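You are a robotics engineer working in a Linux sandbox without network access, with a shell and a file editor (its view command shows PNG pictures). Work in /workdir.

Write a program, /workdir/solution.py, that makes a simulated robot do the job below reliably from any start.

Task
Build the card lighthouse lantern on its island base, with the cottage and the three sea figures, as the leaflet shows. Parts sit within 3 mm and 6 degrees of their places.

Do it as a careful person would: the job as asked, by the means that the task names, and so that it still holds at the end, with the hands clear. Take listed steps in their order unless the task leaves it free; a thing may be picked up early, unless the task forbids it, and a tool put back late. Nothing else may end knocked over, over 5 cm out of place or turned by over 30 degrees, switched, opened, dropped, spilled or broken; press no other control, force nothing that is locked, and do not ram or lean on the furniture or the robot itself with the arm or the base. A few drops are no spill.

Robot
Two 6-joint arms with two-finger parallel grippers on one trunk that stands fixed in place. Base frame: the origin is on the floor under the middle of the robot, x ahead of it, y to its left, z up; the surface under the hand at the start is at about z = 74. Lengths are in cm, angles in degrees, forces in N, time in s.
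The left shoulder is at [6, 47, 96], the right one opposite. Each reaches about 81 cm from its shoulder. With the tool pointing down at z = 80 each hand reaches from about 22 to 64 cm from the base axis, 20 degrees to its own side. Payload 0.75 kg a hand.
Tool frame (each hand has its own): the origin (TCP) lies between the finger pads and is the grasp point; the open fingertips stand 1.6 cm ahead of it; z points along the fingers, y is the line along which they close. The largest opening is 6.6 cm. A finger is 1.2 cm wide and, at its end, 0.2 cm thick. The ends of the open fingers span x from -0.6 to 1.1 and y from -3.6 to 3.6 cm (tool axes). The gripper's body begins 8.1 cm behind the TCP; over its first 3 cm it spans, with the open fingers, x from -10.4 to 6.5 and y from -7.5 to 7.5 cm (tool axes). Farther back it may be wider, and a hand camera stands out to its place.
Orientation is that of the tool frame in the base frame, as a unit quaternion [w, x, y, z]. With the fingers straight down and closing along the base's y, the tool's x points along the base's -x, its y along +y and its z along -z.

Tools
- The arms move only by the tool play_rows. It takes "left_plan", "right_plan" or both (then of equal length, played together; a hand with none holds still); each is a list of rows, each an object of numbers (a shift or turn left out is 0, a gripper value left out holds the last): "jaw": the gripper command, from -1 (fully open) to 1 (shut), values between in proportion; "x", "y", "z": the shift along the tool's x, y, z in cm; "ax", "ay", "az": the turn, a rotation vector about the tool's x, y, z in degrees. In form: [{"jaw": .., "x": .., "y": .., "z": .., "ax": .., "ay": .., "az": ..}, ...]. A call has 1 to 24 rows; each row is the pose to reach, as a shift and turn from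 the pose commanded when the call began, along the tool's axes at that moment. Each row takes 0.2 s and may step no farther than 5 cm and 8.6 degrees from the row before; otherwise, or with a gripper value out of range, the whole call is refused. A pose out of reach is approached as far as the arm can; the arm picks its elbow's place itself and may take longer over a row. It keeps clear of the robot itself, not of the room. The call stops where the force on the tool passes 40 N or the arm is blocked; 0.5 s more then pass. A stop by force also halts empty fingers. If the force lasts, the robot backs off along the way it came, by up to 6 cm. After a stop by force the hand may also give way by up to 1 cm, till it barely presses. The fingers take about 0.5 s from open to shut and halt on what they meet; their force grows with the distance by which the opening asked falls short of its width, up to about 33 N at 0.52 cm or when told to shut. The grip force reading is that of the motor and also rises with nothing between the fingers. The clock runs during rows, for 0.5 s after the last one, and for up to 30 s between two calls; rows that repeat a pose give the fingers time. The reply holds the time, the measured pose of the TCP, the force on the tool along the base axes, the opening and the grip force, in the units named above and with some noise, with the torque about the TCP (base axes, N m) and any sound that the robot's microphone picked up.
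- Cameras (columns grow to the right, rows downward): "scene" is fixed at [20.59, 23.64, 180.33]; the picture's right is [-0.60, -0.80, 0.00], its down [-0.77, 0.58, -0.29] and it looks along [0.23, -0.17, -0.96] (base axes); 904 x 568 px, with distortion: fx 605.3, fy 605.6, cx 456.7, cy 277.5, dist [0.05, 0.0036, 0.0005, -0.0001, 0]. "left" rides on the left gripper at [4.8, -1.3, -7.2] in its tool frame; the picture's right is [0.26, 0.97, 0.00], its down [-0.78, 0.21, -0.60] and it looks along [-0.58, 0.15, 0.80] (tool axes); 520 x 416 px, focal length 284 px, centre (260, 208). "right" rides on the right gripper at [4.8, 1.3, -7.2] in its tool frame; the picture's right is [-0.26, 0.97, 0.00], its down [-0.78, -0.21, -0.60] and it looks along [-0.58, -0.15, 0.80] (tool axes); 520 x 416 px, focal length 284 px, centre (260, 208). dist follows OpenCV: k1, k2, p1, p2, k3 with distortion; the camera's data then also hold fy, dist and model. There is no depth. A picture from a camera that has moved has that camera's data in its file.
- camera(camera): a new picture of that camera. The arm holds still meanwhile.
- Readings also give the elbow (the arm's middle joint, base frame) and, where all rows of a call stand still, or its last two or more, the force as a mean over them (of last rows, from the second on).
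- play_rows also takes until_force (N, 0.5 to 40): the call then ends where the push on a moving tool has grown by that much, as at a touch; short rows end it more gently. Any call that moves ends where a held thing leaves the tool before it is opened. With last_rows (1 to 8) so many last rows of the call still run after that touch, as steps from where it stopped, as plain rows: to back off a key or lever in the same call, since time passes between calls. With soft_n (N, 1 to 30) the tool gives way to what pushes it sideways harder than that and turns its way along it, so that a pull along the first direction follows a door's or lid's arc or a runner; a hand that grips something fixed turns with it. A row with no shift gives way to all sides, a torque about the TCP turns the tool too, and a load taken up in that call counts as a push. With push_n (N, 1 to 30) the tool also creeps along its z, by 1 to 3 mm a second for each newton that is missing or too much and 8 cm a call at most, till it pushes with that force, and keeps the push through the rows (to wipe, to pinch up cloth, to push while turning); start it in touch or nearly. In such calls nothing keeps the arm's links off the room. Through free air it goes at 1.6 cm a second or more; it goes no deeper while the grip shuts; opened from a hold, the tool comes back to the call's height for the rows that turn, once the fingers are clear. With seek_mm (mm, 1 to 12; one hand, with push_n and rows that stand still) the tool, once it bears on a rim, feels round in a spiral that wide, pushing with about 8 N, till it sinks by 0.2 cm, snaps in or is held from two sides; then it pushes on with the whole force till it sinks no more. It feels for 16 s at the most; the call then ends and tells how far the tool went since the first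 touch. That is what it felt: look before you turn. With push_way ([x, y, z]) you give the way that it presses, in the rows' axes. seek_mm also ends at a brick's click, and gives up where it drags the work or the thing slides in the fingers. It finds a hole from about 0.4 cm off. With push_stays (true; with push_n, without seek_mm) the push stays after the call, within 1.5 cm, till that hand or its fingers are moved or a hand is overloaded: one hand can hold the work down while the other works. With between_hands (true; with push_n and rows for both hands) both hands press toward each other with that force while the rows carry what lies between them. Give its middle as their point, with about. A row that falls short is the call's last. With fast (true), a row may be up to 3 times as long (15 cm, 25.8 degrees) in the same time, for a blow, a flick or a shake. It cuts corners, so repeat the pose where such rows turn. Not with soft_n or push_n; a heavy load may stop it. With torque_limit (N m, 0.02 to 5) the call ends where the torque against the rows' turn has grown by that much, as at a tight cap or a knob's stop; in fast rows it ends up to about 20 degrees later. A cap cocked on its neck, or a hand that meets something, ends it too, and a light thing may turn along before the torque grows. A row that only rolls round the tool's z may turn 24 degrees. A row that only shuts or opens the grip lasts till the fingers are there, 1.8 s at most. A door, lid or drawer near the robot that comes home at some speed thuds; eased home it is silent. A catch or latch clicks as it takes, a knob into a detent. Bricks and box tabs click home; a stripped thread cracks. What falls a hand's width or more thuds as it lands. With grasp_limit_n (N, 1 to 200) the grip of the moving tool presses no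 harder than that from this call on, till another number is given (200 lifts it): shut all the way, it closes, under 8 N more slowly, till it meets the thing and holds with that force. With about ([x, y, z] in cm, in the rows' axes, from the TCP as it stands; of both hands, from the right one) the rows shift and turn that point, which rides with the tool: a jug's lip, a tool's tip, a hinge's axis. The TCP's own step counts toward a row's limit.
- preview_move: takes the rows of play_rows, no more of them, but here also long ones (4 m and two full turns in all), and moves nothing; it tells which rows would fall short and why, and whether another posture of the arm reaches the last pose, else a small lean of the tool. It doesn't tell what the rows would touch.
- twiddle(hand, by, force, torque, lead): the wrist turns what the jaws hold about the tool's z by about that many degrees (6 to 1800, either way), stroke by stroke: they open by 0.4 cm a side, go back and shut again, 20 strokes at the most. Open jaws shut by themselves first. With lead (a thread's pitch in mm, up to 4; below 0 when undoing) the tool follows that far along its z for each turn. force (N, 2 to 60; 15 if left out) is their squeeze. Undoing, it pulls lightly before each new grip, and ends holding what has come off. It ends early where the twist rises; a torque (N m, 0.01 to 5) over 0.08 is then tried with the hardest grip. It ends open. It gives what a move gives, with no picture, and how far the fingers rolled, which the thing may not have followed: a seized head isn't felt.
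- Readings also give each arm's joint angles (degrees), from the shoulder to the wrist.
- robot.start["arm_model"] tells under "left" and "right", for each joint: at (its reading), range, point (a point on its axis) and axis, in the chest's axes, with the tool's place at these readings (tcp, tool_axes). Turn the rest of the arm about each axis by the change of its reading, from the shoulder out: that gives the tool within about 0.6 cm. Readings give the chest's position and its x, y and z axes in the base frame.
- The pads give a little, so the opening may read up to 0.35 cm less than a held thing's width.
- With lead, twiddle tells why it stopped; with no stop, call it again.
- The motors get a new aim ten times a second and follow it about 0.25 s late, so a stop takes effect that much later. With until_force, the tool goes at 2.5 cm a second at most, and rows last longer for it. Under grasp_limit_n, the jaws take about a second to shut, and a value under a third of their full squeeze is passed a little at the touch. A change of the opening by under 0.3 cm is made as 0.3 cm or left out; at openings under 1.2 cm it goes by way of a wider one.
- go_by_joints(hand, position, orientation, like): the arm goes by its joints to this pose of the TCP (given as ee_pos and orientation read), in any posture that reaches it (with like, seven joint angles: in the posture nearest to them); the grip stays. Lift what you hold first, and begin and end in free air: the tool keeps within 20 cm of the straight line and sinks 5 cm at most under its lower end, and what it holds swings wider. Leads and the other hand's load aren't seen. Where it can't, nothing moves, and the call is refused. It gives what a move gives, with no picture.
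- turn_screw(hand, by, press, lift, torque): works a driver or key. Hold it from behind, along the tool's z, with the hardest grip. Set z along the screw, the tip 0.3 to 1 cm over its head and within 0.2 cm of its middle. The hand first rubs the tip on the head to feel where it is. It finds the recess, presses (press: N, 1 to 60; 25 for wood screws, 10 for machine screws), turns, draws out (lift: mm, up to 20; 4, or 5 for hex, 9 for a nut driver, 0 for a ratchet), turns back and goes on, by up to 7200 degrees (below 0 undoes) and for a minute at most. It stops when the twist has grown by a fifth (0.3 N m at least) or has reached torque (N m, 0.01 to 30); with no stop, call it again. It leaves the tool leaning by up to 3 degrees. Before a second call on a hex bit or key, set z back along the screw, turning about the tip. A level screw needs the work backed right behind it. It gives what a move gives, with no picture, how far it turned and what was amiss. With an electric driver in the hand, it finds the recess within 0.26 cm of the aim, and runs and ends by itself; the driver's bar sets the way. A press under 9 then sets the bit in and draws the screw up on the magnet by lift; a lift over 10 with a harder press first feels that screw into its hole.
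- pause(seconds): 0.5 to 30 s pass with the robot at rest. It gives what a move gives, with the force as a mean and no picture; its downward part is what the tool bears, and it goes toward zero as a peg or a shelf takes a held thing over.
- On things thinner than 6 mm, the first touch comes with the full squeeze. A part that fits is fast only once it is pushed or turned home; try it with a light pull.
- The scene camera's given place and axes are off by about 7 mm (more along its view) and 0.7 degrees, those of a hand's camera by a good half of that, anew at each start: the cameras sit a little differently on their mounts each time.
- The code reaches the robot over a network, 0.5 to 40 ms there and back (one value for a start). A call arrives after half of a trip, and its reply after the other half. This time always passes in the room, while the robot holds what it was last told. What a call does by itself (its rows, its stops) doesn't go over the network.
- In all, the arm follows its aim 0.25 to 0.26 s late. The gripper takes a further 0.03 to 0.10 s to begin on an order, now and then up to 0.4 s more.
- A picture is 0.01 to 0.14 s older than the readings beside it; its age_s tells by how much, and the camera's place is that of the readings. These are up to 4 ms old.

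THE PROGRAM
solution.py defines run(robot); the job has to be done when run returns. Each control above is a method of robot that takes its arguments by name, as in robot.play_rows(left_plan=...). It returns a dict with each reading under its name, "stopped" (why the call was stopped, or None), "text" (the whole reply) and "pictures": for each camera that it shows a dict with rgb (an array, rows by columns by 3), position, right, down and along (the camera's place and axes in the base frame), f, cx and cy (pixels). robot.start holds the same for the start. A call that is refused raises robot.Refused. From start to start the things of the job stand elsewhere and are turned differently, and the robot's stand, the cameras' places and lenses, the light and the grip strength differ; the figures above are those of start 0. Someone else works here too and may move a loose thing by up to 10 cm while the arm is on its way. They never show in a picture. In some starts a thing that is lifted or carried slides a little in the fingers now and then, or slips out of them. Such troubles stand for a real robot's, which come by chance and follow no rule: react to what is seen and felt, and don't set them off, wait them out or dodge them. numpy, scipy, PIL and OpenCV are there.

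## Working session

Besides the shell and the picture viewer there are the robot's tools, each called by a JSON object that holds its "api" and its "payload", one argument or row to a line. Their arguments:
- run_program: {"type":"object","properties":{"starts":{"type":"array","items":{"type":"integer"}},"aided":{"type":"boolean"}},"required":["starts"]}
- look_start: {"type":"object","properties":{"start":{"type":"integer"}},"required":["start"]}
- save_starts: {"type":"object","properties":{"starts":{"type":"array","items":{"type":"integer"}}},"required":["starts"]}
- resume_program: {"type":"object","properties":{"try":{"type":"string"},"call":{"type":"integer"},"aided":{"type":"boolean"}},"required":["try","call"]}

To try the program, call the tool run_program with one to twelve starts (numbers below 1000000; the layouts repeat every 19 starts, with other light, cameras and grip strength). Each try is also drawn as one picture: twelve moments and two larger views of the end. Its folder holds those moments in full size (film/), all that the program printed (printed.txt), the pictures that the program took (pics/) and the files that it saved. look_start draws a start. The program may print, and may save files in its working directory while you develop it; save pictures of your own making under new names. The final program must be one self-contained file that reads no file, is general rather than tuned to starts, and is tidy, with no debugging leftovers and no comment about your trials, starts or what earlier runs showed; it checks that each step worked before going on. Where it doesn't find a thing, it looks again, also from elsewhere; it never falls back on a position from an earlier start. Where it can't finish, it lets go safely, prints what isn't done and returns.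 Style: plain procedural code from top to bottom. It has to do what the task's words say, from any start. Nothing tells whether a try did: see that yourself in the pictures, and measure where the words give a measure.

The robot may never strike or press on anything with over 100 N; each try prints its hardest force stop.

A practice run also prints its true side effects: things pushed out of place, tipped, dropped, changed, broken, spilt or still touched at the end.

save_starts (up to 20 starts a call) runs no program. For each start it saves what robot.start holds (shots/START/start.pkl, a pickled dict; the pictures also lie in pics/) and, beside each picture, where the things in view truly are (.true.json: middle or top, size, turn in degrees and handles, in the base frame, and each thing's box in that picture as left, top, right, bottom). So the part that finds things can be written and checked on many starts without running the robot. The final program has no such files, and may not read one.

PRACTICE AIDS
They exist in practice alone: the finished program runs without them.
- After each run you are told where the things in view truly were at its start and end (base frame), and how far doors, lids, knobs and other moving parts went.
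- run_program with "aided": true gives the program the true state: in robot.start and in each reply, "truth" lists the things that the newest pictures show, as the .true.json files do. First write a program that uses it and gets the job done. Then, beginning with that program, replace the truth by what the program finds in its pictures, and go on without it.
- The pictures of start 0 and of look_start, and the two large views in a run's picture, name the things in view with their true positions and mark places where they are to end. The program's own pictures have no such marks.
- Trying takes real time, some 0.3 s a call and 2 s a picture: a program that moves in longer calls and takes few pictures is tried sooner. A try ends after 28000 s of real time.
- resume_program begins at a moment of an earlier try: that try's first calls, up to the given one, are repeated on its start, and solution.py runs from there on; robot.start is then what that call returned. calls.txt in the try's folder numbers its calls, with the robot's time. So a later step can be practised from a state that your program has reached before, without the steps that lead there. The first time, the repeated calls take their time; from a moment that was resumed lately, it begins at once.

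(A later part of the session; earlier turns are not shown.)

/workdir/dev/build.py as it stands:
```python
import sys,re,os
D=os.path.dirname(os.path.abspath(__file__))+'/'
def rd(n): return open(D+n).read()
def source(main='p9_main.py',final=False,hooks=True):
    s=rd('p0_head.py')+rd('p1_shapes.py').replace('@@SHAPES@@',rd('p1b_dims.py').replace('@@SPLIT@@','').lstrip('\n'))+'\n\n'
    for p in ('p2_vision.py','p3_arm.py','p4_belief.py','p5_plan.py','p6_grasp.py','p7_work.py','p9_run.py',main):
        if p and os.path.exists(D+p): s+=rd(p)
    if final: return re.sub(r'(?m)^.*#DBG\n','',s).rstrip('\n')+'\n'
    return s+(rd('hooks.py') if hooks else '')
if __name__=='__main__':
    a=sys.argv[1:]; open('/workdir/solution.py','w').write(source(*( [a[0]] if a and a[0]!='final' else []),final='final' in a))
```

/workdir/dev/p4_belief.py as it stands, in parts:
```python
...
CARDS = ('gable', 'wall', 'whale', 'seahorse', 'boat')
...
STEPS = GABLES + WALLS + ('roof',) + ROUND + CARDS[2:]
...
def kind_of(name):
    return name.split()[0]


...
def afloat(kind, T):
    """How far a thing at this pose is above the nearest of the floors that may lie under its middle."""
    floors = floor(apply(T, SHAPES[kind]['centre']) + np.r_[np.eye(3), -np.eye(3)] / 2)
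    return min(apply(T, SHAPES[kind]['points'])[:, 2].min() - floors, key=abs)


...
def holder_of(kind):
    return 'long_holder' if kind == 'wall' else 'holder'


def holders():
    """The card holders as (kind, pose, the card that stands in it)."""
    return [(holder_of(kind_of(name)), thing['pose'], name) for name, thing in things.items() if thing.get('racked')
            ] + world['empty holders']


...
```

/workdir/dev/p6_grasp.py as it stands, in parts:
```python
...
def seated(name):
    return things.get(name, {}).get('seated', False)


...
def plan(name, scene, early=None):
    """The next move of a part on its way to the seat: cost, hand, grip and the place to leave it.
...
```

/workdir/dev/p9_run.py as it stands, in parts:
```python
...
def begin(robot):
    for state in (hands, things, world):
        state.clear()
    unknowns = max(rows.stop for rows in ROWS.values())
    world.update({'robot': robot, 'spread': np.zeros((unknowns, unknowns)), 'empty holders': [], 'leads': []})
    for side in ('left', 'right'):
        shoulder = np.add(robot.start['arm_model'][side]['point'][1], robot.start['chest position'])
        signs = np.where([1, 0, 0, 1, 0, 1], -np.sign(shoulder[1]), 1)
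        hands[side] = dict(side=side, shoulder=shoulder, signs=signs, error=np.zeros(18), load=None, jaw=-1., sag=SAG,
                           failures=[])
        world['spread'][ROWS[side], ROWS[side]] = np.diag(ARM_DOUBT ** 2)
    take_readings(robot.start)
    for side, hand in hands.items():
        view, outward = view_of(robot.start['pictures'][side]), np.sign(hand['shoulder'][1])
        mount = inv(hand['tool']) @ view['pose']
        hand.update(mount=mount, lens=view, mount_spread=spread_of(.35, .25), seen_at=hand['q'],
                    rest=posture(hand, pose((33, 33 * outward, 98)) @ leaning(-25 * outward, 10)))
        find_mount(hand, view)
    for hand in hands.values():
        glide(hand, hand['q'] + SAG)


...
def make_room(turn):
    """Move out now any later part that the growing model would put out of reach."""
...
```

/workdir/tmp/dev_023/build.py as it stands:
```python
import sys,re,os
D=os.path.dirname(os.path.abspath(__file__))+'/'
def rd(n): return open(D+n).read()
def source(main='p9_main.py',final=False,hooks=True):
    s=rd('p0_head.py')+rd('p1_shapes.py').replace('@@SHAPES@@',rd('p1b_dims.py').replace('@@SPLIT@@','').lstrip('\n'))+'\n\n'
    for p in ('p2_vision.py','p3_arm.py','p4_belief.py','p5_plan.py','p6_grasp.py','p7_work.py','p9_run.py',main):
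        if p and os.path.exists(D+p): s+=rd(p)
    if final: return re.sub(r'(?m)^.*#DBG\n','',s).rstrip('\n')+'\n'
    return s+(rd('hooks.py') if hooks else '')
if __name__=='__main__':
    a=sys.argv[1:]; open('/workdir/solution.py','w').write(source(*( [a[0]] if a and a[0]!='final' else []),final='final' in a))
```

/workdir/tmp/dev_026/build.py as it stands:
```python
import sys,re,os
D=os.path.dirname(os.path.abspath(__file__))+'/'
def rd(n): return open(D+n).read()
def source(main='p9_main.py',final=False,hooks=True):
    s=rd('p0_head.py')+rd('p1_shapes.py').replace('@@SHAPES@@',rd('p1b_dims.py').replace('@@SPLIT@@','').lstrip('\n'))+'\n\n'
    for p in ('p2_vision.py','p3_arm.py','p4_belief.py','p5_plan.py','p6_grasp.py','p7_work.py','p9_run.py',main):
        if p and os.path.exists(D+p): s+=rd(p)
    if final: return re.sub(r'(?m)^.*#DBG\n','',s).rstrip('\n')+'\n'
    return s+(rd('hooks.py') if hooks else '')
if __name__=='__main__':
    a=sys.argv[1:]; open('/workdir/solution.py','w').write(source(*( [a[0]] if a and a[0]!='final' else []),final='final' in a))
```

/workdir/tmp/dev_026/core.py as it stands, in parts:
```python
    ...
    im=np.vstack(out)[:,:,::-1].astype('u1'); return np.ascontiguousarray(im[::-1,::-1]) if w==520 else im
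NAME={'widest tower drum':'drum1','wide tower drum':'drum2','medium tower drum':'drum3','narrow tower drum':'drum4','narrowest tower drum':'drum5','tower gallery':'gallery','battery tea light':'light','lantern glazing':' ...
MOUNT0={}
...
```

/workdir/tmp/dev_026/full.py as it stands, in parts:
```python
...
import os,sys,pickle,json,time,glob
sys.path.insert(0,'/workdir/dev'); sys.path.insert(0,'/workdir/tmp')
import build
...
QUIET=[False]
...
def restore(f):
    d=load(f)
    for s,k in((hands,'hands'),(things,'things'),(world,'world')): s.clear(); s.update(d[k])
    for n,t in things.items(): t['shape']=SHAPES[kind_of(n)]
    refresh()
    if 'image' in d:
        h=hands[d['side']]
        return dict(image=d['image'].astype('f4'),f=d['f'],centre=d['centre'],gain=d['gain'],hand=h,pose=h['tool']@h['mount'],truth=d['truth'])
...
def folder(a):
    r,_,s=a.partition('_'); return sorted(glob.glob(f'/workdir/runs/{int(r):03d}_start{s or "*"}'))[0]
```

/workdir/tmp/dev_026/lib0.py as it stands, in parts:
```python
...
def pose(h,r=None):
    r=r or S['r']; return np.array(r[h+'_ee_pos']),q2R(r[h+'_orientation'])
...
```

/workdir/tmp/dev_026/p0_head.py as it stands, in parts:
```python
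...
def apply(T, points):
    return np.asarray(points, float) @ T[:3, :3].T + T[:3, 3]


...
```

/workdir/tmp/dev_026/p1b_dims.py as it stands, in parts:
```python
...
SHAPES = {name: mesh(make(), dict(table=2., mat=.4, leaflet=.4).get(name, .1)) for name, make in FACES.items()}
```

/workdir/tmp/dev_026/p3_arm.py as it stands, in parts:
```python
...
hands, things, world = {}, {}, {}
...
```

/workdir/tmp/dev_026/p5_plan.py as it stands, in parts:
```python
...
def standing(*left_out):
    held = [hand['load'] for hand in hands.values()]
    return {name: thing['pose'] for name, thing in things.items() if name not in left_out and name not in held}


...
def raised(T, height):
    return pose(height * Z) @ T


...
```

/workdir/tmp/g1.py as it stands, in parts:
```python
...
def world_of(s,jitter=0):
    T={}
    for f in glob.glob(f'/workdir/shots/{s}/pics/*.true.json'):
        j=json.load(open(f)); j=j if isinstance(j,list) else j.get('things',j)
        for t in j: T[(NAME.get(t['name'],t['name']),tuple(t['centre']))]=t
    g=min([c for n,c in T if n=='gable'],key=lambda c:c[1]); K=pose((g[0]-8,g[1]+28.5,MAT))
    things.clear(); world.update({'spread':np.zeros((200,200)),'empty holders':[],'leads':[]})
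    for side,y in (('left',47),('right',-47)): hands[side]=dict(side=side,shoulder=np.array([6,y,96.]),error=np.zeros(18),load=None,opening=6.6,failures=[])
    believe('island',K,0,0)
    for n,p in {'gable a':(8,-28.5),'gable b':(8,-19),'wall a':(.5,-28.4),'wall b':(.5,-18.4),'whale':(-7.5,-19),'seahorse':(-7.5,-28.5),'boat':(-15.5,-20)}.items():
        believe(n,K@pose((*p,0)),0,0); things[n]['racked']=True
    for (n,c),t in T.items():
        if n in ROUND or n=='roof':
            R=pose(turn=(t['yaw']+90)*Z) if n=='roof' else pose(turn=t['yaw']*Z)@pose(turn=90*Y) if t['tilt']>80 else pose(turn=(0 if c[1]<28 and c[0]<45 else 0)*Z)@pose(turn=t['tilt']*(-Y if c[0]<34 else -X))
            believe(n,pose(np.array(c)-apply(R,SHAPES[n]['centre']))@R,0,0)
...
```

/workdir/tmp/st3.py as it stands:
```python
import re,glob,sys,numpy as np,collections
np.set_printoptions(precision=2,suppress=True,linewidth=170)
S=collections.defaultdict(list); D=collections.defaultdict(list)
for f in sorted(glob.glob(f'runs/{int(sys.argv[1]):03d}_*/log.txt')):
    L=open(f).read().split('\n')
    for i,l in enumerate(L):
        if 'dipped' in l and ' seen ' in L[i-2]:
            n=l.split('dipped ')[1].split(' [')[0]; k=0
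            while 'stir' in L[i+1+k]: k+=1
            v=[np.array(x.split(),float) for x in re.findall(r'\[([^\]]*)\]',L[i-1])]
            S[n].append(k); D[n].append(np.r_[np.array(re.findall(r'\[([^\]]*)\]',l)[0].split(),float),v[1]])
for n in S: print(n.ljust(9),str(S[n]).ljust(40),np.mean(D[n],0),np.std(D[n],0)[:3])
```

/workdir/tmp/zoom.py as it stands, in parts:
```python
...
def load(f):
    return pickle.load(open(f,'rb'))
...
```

```bash
cd /workdir; export OMP_NUM_THREADS=1; cat > tmp/pl.py <<'E'
import sys; sys.path.insert(0,'/workdir/dev')
from full import *
QUIET[0]=True
NAME={'widest tower drum':'drum1','wide tower drum':'drum2','medium tower drum':'drum3','narrow tower drum':'drum4','narrowest tower drum':'drum5','tower gallery':'gallery','battery tea light':'light','lantern glazing':'glazing','lantern dome':'dome','cottage roof':'roof','cottage gable':'gable'}
for s in map(int,sys.argv[1:]):
    T={}; gab=[]
    for f in glob.glob(f'/workdir/shots/{s}/pics/*.true.json'):
        j=json.load(open(f)); j=j if isinstance(j,list) else j.get('things',j)
        for t in j:
            if NAME.get(t['name'])=='gable': gab.append(tuple(t['centre']))
            elif t['name'] in NAME: T[NAME[t['name']]]=t
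    restore(folder('26_32')+'/s010.pk')
    for h in hands.values(): h['error']*=0; h['failures']=[]; h['load']=None
    off=np.array([*(np.array(min(gab))[:2]-(60.5,-30.5)),0])
    for n,t in things.items():
        if n=='island' or kind_of(n) in CARDS: t['pose']=pose(off)@t['pose']
    for n,t in T.items():
        R=pose(turn=(t['yaw']+90)*Z)@pose(turn=(90 if t['tilt']==90 else 0)*Y)
        P=pose(np.array(t['centre'])-apply(R,SHAPES[n]['centre']))@R
        things[n]=dict(shape=SHAPES[n],name=n,pose=raised(P,-afloat(n,P)))
    out=[]; t0=time.time()
    def move(name,scene,early=None):
        c,h,g,p=plan(name,scene,early)
        out.append(f"{name.replace('drum','d').replace(' ','')[:6]}{'' if p['final'] else '*'}:{h['side'][0]}{c:.1f}")
        if c==np.inf: raise RuntimeError
        if things[name].pop('racked',False): world['empty holders'].append((holder_of(kind_of(name)),things[name]['pose'],None))
        things[name].update(pose=p['pose'],seated=p['final'])
    try:
        for name in STEPS:
            for k in range(5):
                if seated(name): break
                make_room(name); move(name,standing(name))
    except RuntimeError: out.append('FAIL')
    print(s,round(time.time()-t0),' '.join(out),flush=True)
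E
(python tmp/pl.py 0 1 2 3 4 5 6 7 8 9 > tmp/o1.txt 2>&1 &) ; python tmp/pl.py 10 11 12 13 14 15 16 17 18 > tmp/o2.txt 2>&1; sleep 30; cat tmp/o1.txt tmp/o2.txt
```

```text
0 14 gablea:r1.7 gableb:r0.8 walla:r4.0 wallb:r1.5 roof:r1.2 d1:l0.1 d2:l0.1 d3:l0.1 d4:l0.2 d5:l0.2 galler:l0.4 light:l0.8 glazin:l0.3 dome:l0.3 whale*:r2.8 whale:l1.2 seahor:r0.7 boat:r0.2
1 16 gablea:r0.6 gableb:r0.4 walla:r1.7 wallb:r0.7 roof:r0.5 d1:l0.3 d2:l0.3 d3:l0.3 d4:l0.3 d5:l0.4 galler:l0.5 light:l1.0 glazin:l0.4 dome:l0.5 whale:r2.7 seahor:r0.3 boat:r0.0
2 21 gablea:r0.6 gableb:r0.4 walla:r1.7 wallb:r0.7 roof:r0.7 d1:l0.3 d2:l0.2 d3:l0.3 d4:l0.3 d5:l1.6 galler:l0.5 light:l1.0 glazin:l0.5 dome:l0.5 whale:r2.7 seahor:r0.3 boat:r0.0
3 18 gablea:r0.6 gableb:r0.4 walla:r1.7 wallb:r0.7 roof:r0.5 d1:l0.2 d2:l0.3 d3:l0.3 d4:l0.3 d5:l0.3 galler:l0.5 light:l1.3 glazin:l1.1 dome:l0.5 whale:r2.7 seahor:r0.3 boat:r0.0
4 20 gablea:r0.1 gableb:r0.0 walla:r0.2 wallb:r0.0 roof:r0.2 d1:l0.3 d2:l0.3 d3:l0.4 d4:l0.3 d5:r0.3 galler:l0.6 light:l1.0 glazin:l0.4 dome:l0.5 whale:r2.7 seahor:r0.0 boat:r0.0
5 17 gablea:r0.6 gableb:r0.4 walla:r1.7 wallb:r0.7 roof:r0.4 d1:l0.2 d2:l0.3 d3:l0.3 d4:l0.3 d5:l0.4 galler:l0.5 light:l1.1 glazin:l0.6 dome:l0.5 whale:r2.7 seahor:r0.3 boat:r0.0
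6 20 gablea:r0.1 gableb:r0.0 walla:r0.2 wallb:r0.0 roof:r0.2 d1:l0.3 d2:l1.6 d3:l0.3 d4:l0.3 d5:r0.3 galler:l0.6 light:l1.0 glazin:l0.4 dome:r0.4 whale:r2.7 seahor:r0.0 boat:r0.0
7 13 gablea:r0.6 gableb:r0.4 walla:r1.7 wallb:r0.7 roof:r0.4 d1:l0.3 d2:l0.3 d3:l1.2 d4:l0.3 d5:l0.3 galler:l0.5 light:l1.0 glazin:l0.4 dome:l0.5 whale:r2.7 seahor:r0.3 boat:r0.0
8 15 gablea:r1.8 gableb:r0.8 walla:r4.0 wallb:r1.5 roof:r1.1 d1:l0.1 d2:l0.1 d3:l0.2 d4:l0.2 d5:l0.2 galler:l0.4 light:l0.8 glazin:l0.2 dome:l0.4 whale*:r2.8 whale:l1.2 seahor:r0.7 boat:r0.2
Traceback (most recent call last):
  File "/workdir/tmp/pl.py", line 32, in <module>
    make_room(name); move(name,standing(name))
    ~~~~~~~~~^^^^^^
  File "sol", line 1947, in make_room
  File "sol", line 1934, in move
  File "sol", line 1555, in take
  File "sol", line 1529, in approach
  File "sol", line 1279, in travel
  File "sol", line 731, in drive
  File "sol", line 713, in play
KeyError: 'robot'
10 14 gablea:r0.6 gableb:r0.4 walla:r1.7 wallb:r0.7 roof:r0.5 d1:l0.2 d2:l0.3 d3:l0.3 d4:l0.3 d5:l2.7 galler:l0.3 light:l1.0 glazin:l0.4 dome:l0.5 whale:r2.7 seahor:r0.3 boat:r0.0
11 21 gablea:r0.8 gableb:r0.2 walla:r1.1 wallb:r0.6 roof:r0.4 d1:l0.0 d2:l0.1 d3:l0.0 d4:l0.1 d5:l0.1 galler:l0.2 light:l2.3 glazin:l0.1 dome:l0.2 whale:l2.2 seahor:r0.3 boat:r0.0
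12 16 gablea:r0.1 gableb:r0.1 walla:r0.4 wallb:r0.1 roof:r0.2 d1:l1.3 d2:r0.2 d3:r0.7 d4:l0.9 d5:l1.0 galler:l1.3 light:r1.0 glazin:l1.2 dome:r0.5 whale:r2.5 seahor:r0.0 boat:r0.0
13 33 gablea:r0.6 gableb:r0.4 walla:r1.7 wallb:r0.7 roof:r0.6 d1:l0.3 d2:l0.3 d3:l0.3 d4:l0.3 d5:l0.4 galler:l0.6 light*:l5.4 light:l1.6 glazin:l0.4 dome:l0.5 whale:r2.7 seahor:r0.3 boat:r0.0
14 19 gablea:r0.6 gableb:r0.4 walla:r1.7 wallb:r0.7 roof:r0.4 d1:l0.2 d2:l0.3 d3:l0.3 d4:l0.3 d5:l0.5 galler:l0.5 light:l1.1 glazin:l0.4 dome:l0.5 whale:r2.7 seahor:r0.3 boat:r0.0
15 18 gablea:r0.6 gableb:r0.4 walla:r1.7 wallb:r0.7 roof:r0.6 d1:l0.3 d2:l0.3 d3:l0.3 d4:l0.3 d5:l0.4 galler:l0.5 light:l1.1 glazin:l0.4 dome:l0.5 whale:r2.7 seahor:r0.3 boat:r0.0
16 16 gablea:r0.6 gableb:r0.4 walla:r1.7 wallb:r0.7 roof:r0.5 d1:l0.2 d2:l0.3 d3:l0.3 d4:l0.3 d5:l0.4 galler:l0.5 light:l1.0 glazin:l0.4 dome:l0.5 whale:r2.7 seahor:r0.3 boat:r0.0
17 17 gablea:r0.6 gableb:r0.4 walla:r1.7 wallb:r0.7 roof:r0.6 d1:l0.3 d2:l0.2 d3:l0.3 d4:l0.3 d5:l0.4 galler:l0.5 light:l1.1 glazin:l0.4 dome:l0.5 whale:r2.7 seahor:r0.3 boat:r0.0
18 17 gablea:r0.3 gableb:r0.1 walla:r0.5 wallb:r0.2 roof:r0.2 d1:l0.1 d2:l0.1 d3:l0.1 d4:l0.2 d5:l0.2 galler:l0.4 light:l0.8 glazin:l0.2 dome:l0.3 whale:r2.6 seahor:r0.1 boat:r0.0
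```

```bash
cd /workdir; python dev/build.py; python -c "import ast;ast.parse(open('solution.py').read())"
```

```text
(no output)
```

{"api": "run_program", "payload": {
  "starts": [25,32],
  "aided": true
}}

```text
start 25: the program ran to its end; ended at 1203 s after 861 calls; force stops 0; side effects: none; picture: runs/027_start25/film.png
truly, at the start (base frame, cm): widest tower drum middle [54.8, 13.0, 76.5], turned -90.0 degrees; wide tower drum middle [67.6, 17.0, 75.6], turned 117.0 degrees; medium tower drum middle [27.8, 16.2, 76.5], turned 5.0 degrees; narrow tower drum middle [49.3, 32.5, 75.6], turned 105.0 degrees; narrowest tower drum middle [28.6, 2.8, 76.5], turned -46.0 degrees; tower gallery middle [35.6, 32.9, 75.0], turned -147.0 degrees; battery tea light middle [48.0, 25.9, 76.4], turned 27.0 degrees; lantern glazing middle [37.0, 19.8, 76.9], turned -40.0 degrees; lantern dome middle [28.7, -7.0, 76.8], turned 144.0 degrees; cottage gable middle [55.5, -26.0, 78.5], turned -90.0 degrees; cottage gable middle [55.5, -35.5, 78.5], turned -90.0 degrees; cottage wall middle [48.0, -25.4, 76.9], turned -90.0 degrees; cottage wall middle [48.0, -35.4, 76.9], turned -90.0 degrees; cottage roof middle [29.9, -18.0, 77.3], turned 90.0 degrees; whale figure middle [40.0, -26.2, 77.2], turned -90.0 degrees; seahorse figure middle [40.0, -35.5, 78.1], turned -90.0 degrees
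truly, at the end (base frame, cm): widest tower drum middle [49.8, -0.8, 78.1], turned -61.0 degrees; wide tower drum middle [49.8, -0.8, 80.7], turned 85.0 degrees; medium tower drum middle [49.8, -0.8, 83.3], turned 138.0 degrees; narrow tower drum middle [49.8, -0.8, 85.9], turned -150.0 degrees; narrowest tower drum middle [49.8, -0.8, 88.5], turned -141.0 degrees; tower gallery middle [49.7, -0.7, 90.5], turned -70.0 degrees; battery tea light middle [49.8, -0.8, 92.0], turned 103.0 degrees; lantern glazing middle [49.6, -0.7, 92.5], turned 80.0 degrees; lantern dome middle [49.7, -0.7, 95.8], turned -96.0 degrees; cottage gable middle [50.0, -14.9, 79.1], turned 180.0 degrees; cottage gable middle [50.0, -9.4, 79.1], turned 0.0 degrees; cottage wall middle [48.0, -12.1, 78.5], turned 90.0 degrees; cottage wall middle [52.0, -12.1, 78.5], turned 90.0 degrees; cottage roof middle [50.0, -12.2, 82.6], turned -90.0 degrees; whale figure middle [43.0, 0.5, 77.8], turned -90.0 degrees; seahorse figure middle [43.0, -7.0, 78.7], turned -90.0 degrees
The lighthouse, the cottage and the figures are in place.

start 32: the program ran to its end; ended at 1106 s after 836 calls; force stops 0; side effects: none; picture: runs/027_start32/film.png
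truly, at the start (base frame, cm): widest tower drum middle [59.8, 18.0, 76.5], turned -90.0 degrees; wide tower drum middle [47.5, 36.4, 75.6], turned 60.0 degrees; medium tower drum middle [51.2, 15.9, 76.5], turned 19.0 degrees; narrow tower drum middle [31.0, 12.6, 76.2], turned -108.0 degrees; narrowest tower drum middle [65.2, 36.7, 75.6], turned 144.0 degrees; tower gallery middle [31.5, 29.2, 75.8], turned -90.0 degrees; battery tea light middle [67.0, 26.0, 75.2], turned -83.0 degrees; lantern glazing middle [40.5, 27.1, 76.9], turned 29.0 degrees; lantern dome middle [52.0, 24.3, 76.8], turned -117.0 degrees; cottage gable middle [60.5, -21.0, 78.5], turned -90.0 degrees; cottage gable middle [60.5, -30.5, 78.5], turned -90.0 degrees; cottage wall middle [53.0, -20.4, 76.9], turned -90.0 degrees; cottage wall middle [53.0, -30.4, 76.9], turned -90.0 degrees; cottage roof middle [37.9, 2.8, 77.4], turned -23.0 degrees; whale figure middle [45.0, -21.2, 77.2], turned -90.0 degrees; seahorse figure middle [45.0, -30.5, 78.1], turned -90.0 degrees
truly, at the end (base frame, cm): widest tower drum middle [54.8, 4.2, 78.1], turned -74.0 degrees; wide tower drum middle [54.8, 4.2, 80.7], turned -177.0 degrees; medium tower drum middle [54.9, 4.2, 83.3], turned 78.0 degrees; narrow tower drum middle [54.9, 4.2, 85.9], turned 25.0 degrees; narrowest tower drum middle [54.8, 4.2, 88.5], turned 82.0 degrees; tower gallery middle [54.8, 4.2, 90.5], turned 29.0 degrees; battery tea light middle [54.8, 4.2, 92.0], turned 154.0 degrees; lantern glazing middle [54.9, 4.3, 92.5], turned 134.0 degrees; lantern dome middle [54.8, 4.2, 95.8], turned -34.0 degrees; cottage gable middle [54.9, -9.9, 79.1], turned 180.0 degrees; cottage gable middle [54.9, -4.4, 79.1], turned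 180.0 degrees; cottage wall middle [52.9, -7.1, 78.5], turned -90.0 degrees; cottage wall middle [56.9, -7.1, 78.5], turned -90.0 degrees; cottage roof middle [54.9, -7.2, 82.6], turned -90.0 degrees; whale figure middle [48.0, 5.5, 77.8], turned -90.0 degrees; seahorse figure middle [48.0, -1.9, 78.7], turned -90.0 degrees
Setback: things by the light are not where they were
The lighthouse, the cottage and the figures are in place.
```

View /workdir/runs/027_start32/film.png

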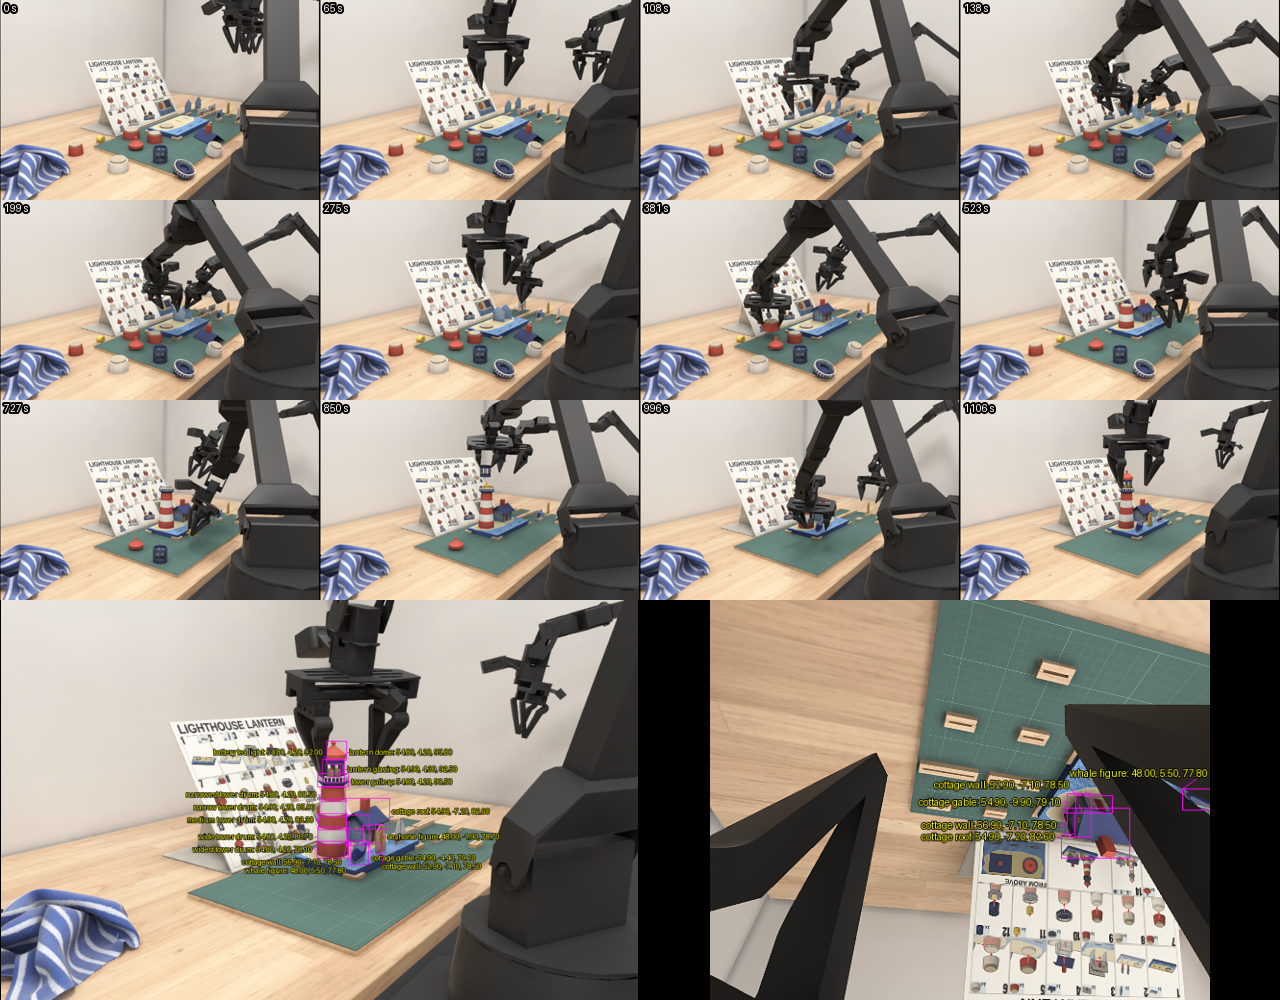

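```bash
cd /workdir; export OMP_NUM_THREADS=1; python tmp/st3.py 27 | cut -c1-60; for s in 25 32; do grep -E "  left |TROUBLE|END|SURPRISE" runs/027_start$s/log.txt | cut -c1-120; done
```

```text
gable a   [6, 1]                                   [-0.05 -0
gable b   [0, 0]                                   [ 0.06  0
wall a    [1, 0]                                   [-0.04  0
wall b    [0, 1]                                   [ 0.03  0
roof      [0, 1]                                   [ 0.04  0
drum1     [1, 1]                                   [ 0.06 -0
drum2     [3, 1]                                   [-0.01  0
drum3     [1, 1]                                   [ 0.06 -0
drum4     [2, 1]                                   [ 0.01 -0
drum5     [1, 1]                                   [-0.02 -0
gallery   [1, 3]                                   [-0.03  0
light     [1, 0, 0]                                [ 0.02  0
dome      [3, 3]                                   [-0.01 -0
whale     [7, 1]                                   [-0.05 -0
seahorse  [7, 7]                                   [-0.07 -0
boat      [0, 7]                                   [-0.01 -0
85|204|219   left gable a True [0.01 -0.03 0.02] 0.13 ([49.9, -9.4, 79.1], 0.0, 90)
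120|246|260   left gable b True [0.05 -0.05 0.05] 0.22 ([50.0, -14.9, 79.1], -180.0, 90)
173|312|343   left wall a True [0.11 0.06 0.03] 0.14 ([52.0, -12.1, 78.5], 90.0, 90)
227|386|432   left wall b True [-0.05 0.07 0.03] 0.24 ([48.0, -12.1, 78.5], 90.0, 90)
271|448|495   left roof True [0.03 0.04 0.00] 1.02 ([50.0, -12.2, 82.6], -90.0, 0)
305|491|545   left drum1 True [0.05 -0.02 0.03] 0.47 ([49.8, -0.9, 78.1], -61.0, 0)
351|548|619   left drum2 True [0.00 0.02 0.03] 0.08 ([49.7, -0.8, 80.7], 86.0, 0)
400|616|691   left drum3 True [-0.04 0.00 0.00] 0.42 ([49.8, -0.9, 83.3], 138.0, 0)
440|667|760   left drum4 True [0.01 0.03 0.00] 0.30 ([49.8, -0.9, 85.9], -150.0, 0)
482|721|825   left drum5 True [0.01 -0.00 0.02] 0.09 ([49.9, -0.8, 88.5], -142.0, 0)
528|782|905   left gallery True [-0.03 -0.03 0.03] 0.19 ([49.8, -0.7, 90.5], -73.0, 0)
582|852|1032   left light True [-0.04 0.01 0.06] 0.44 ([49.9, -0.9, 92.0], 102.0, 0)
641|922|1192   left glazing True [-0.02 0.07 0.09] 0.26 ([49.7, -0.7, 92.5], 82.0, 0)
688|986|1290   left dome True [-0.01 0.03 0.01] 0.27 ([49.7, -0.7, 95.8], -96.0, 0)
747|1057|1436   left whale True [0.04 0.08 0.07] 0.25 ([43.0, 0.5, 77.8], -90.0, 90)
811|1134|1593   left seahorse True [0.01 -0.03 0.04] 0.17 ([43.0, -7.0, 78.7], -90.0, 90)
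855|1190|1666   left boat True [-0.07 -0.01 0.03] 1.36 None
855|1190|1666   left roof None [0.03 0.04 0.00] 1.01 ([50.0, -12.2, 82.6], -90.0, 0)
858|1195|1670   left roof True [-0.07 0.04 0.03] 0.40 ([50.0, -12.2, 82.6], -90.0, 0)
858|1195|1670   left dome None [-0.01 0.03 0.00] 0.07 ([49.7, -0.7, 95.8], -96.0, 0)
860|1199|1674   left dome True [-0.02 -0.03 -0.01] 0.35 ([49.7, -0.7, 95.8], -96.0, 0)
861|1203|1675 END
66|149|161   left gable a True [-0.02 0.01 0.03] 0.27 ([54.9, -4.4, 79.1], -180.0, 90)
105|205|210   left gable b True [0.02 -0.05 0.01] 0.59 ([55.0, -9.9, 79.1], -180.0, 90)
147|254|273   left wall a True [0.07 -0.06 0.01] 0.28 ([56.9, -7.2, 78.5], -91.0, 90)
196|309|346   left wall b True [-0.12 0.08 0.01] 0.35 ([52.9, -7.0, 78.5], -90.0, 90)
242|365|412   left roof True [0.02 -0.06 -0.00] 1.25 ([54.9, -7.2, 82.6], -90.0, 0)
277|405|462   left drum1 True [-0.03 0.01 0.04] 0.57 ([54.7, 4.3, 78.1], -75.0, 0)
325|462|521   left drum2 True [-0.02 0.01 -0.01] 0.54 ([54.8, 4.3, 80.7], -177.0, 0)
366|517|582   left drum3 True [-0.02 -0.01 0.01] 0.55 ([54.8, 4.2, 83.3], 78.0, 0)
412|572|640   left drum4 True [-0.01 0.03 0.01] 0.43 ([54.8, 4.2, 85.9], 25.0, 0)
454|620|697   left drum5 True [0.02 0.02 -0.01] 0.45 ([54.9, 4.2, 88.5], 82.0, 0)
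505|681|801   left gallery True [-0.02 0.03 0.00] 0.22 ([54.8, 4.2, 90.5], 29.0, 0)
508|690|807 TROUBLE things by the light are not where they were
553|752|870   left light True [16.29 10.49 -14.31] 90.06 ([38.5, 13.9, 76.1], -44.0, 90)
597|813|946   left light True [0.06 0.00 0.07] 0.13 ([54.7, 4.2, 92.0], 154.0, 0)
643|872|1060   left glazing True [0.06 0.02 0.07] 0.33 ([54.7, 4.2, 92.5], 134.0, 0)
690|926|1197   left dome True [-0.06 -0.05 0.01] 0.34 ([54.8, 4.2, 95.8], -34.0, 0)
731|980|1271   left whale True [0.07 0.07 0.06] 0.32 ([48.0, 5.5, 77.8], -90.0, 90)
781|1041|1363   left seahorse True [0.04 -0.02 -0.00] 0.77 ([48.0, -1.9, 78.7], -90.0, 90)
830|1094|1467   left boat True [0.03 0.07 0.05] 1.04 None
830|1094|1467   left roof None [0.01 -0.06 -0.00] 1.25 ([54.9, -7.2, 82.6], -90.0, 0)
833|1100|1471   left roof True [-0.12 -0.04 -0.01] 0.63 ([54.9, -7.2, 82.6], -90.0, 0)
833|1100|1471   left dome None [-0.04 -0.04 0.00] 0.06 ([54.8, 4.2, 95.8], -34.0, 0)
835|1103|1474   left dome True [-0.11 -0.06 0.00] 0.36 ([54.8, 4.2, 95.8], -34.0, 0)
836|1106|1475 END
```

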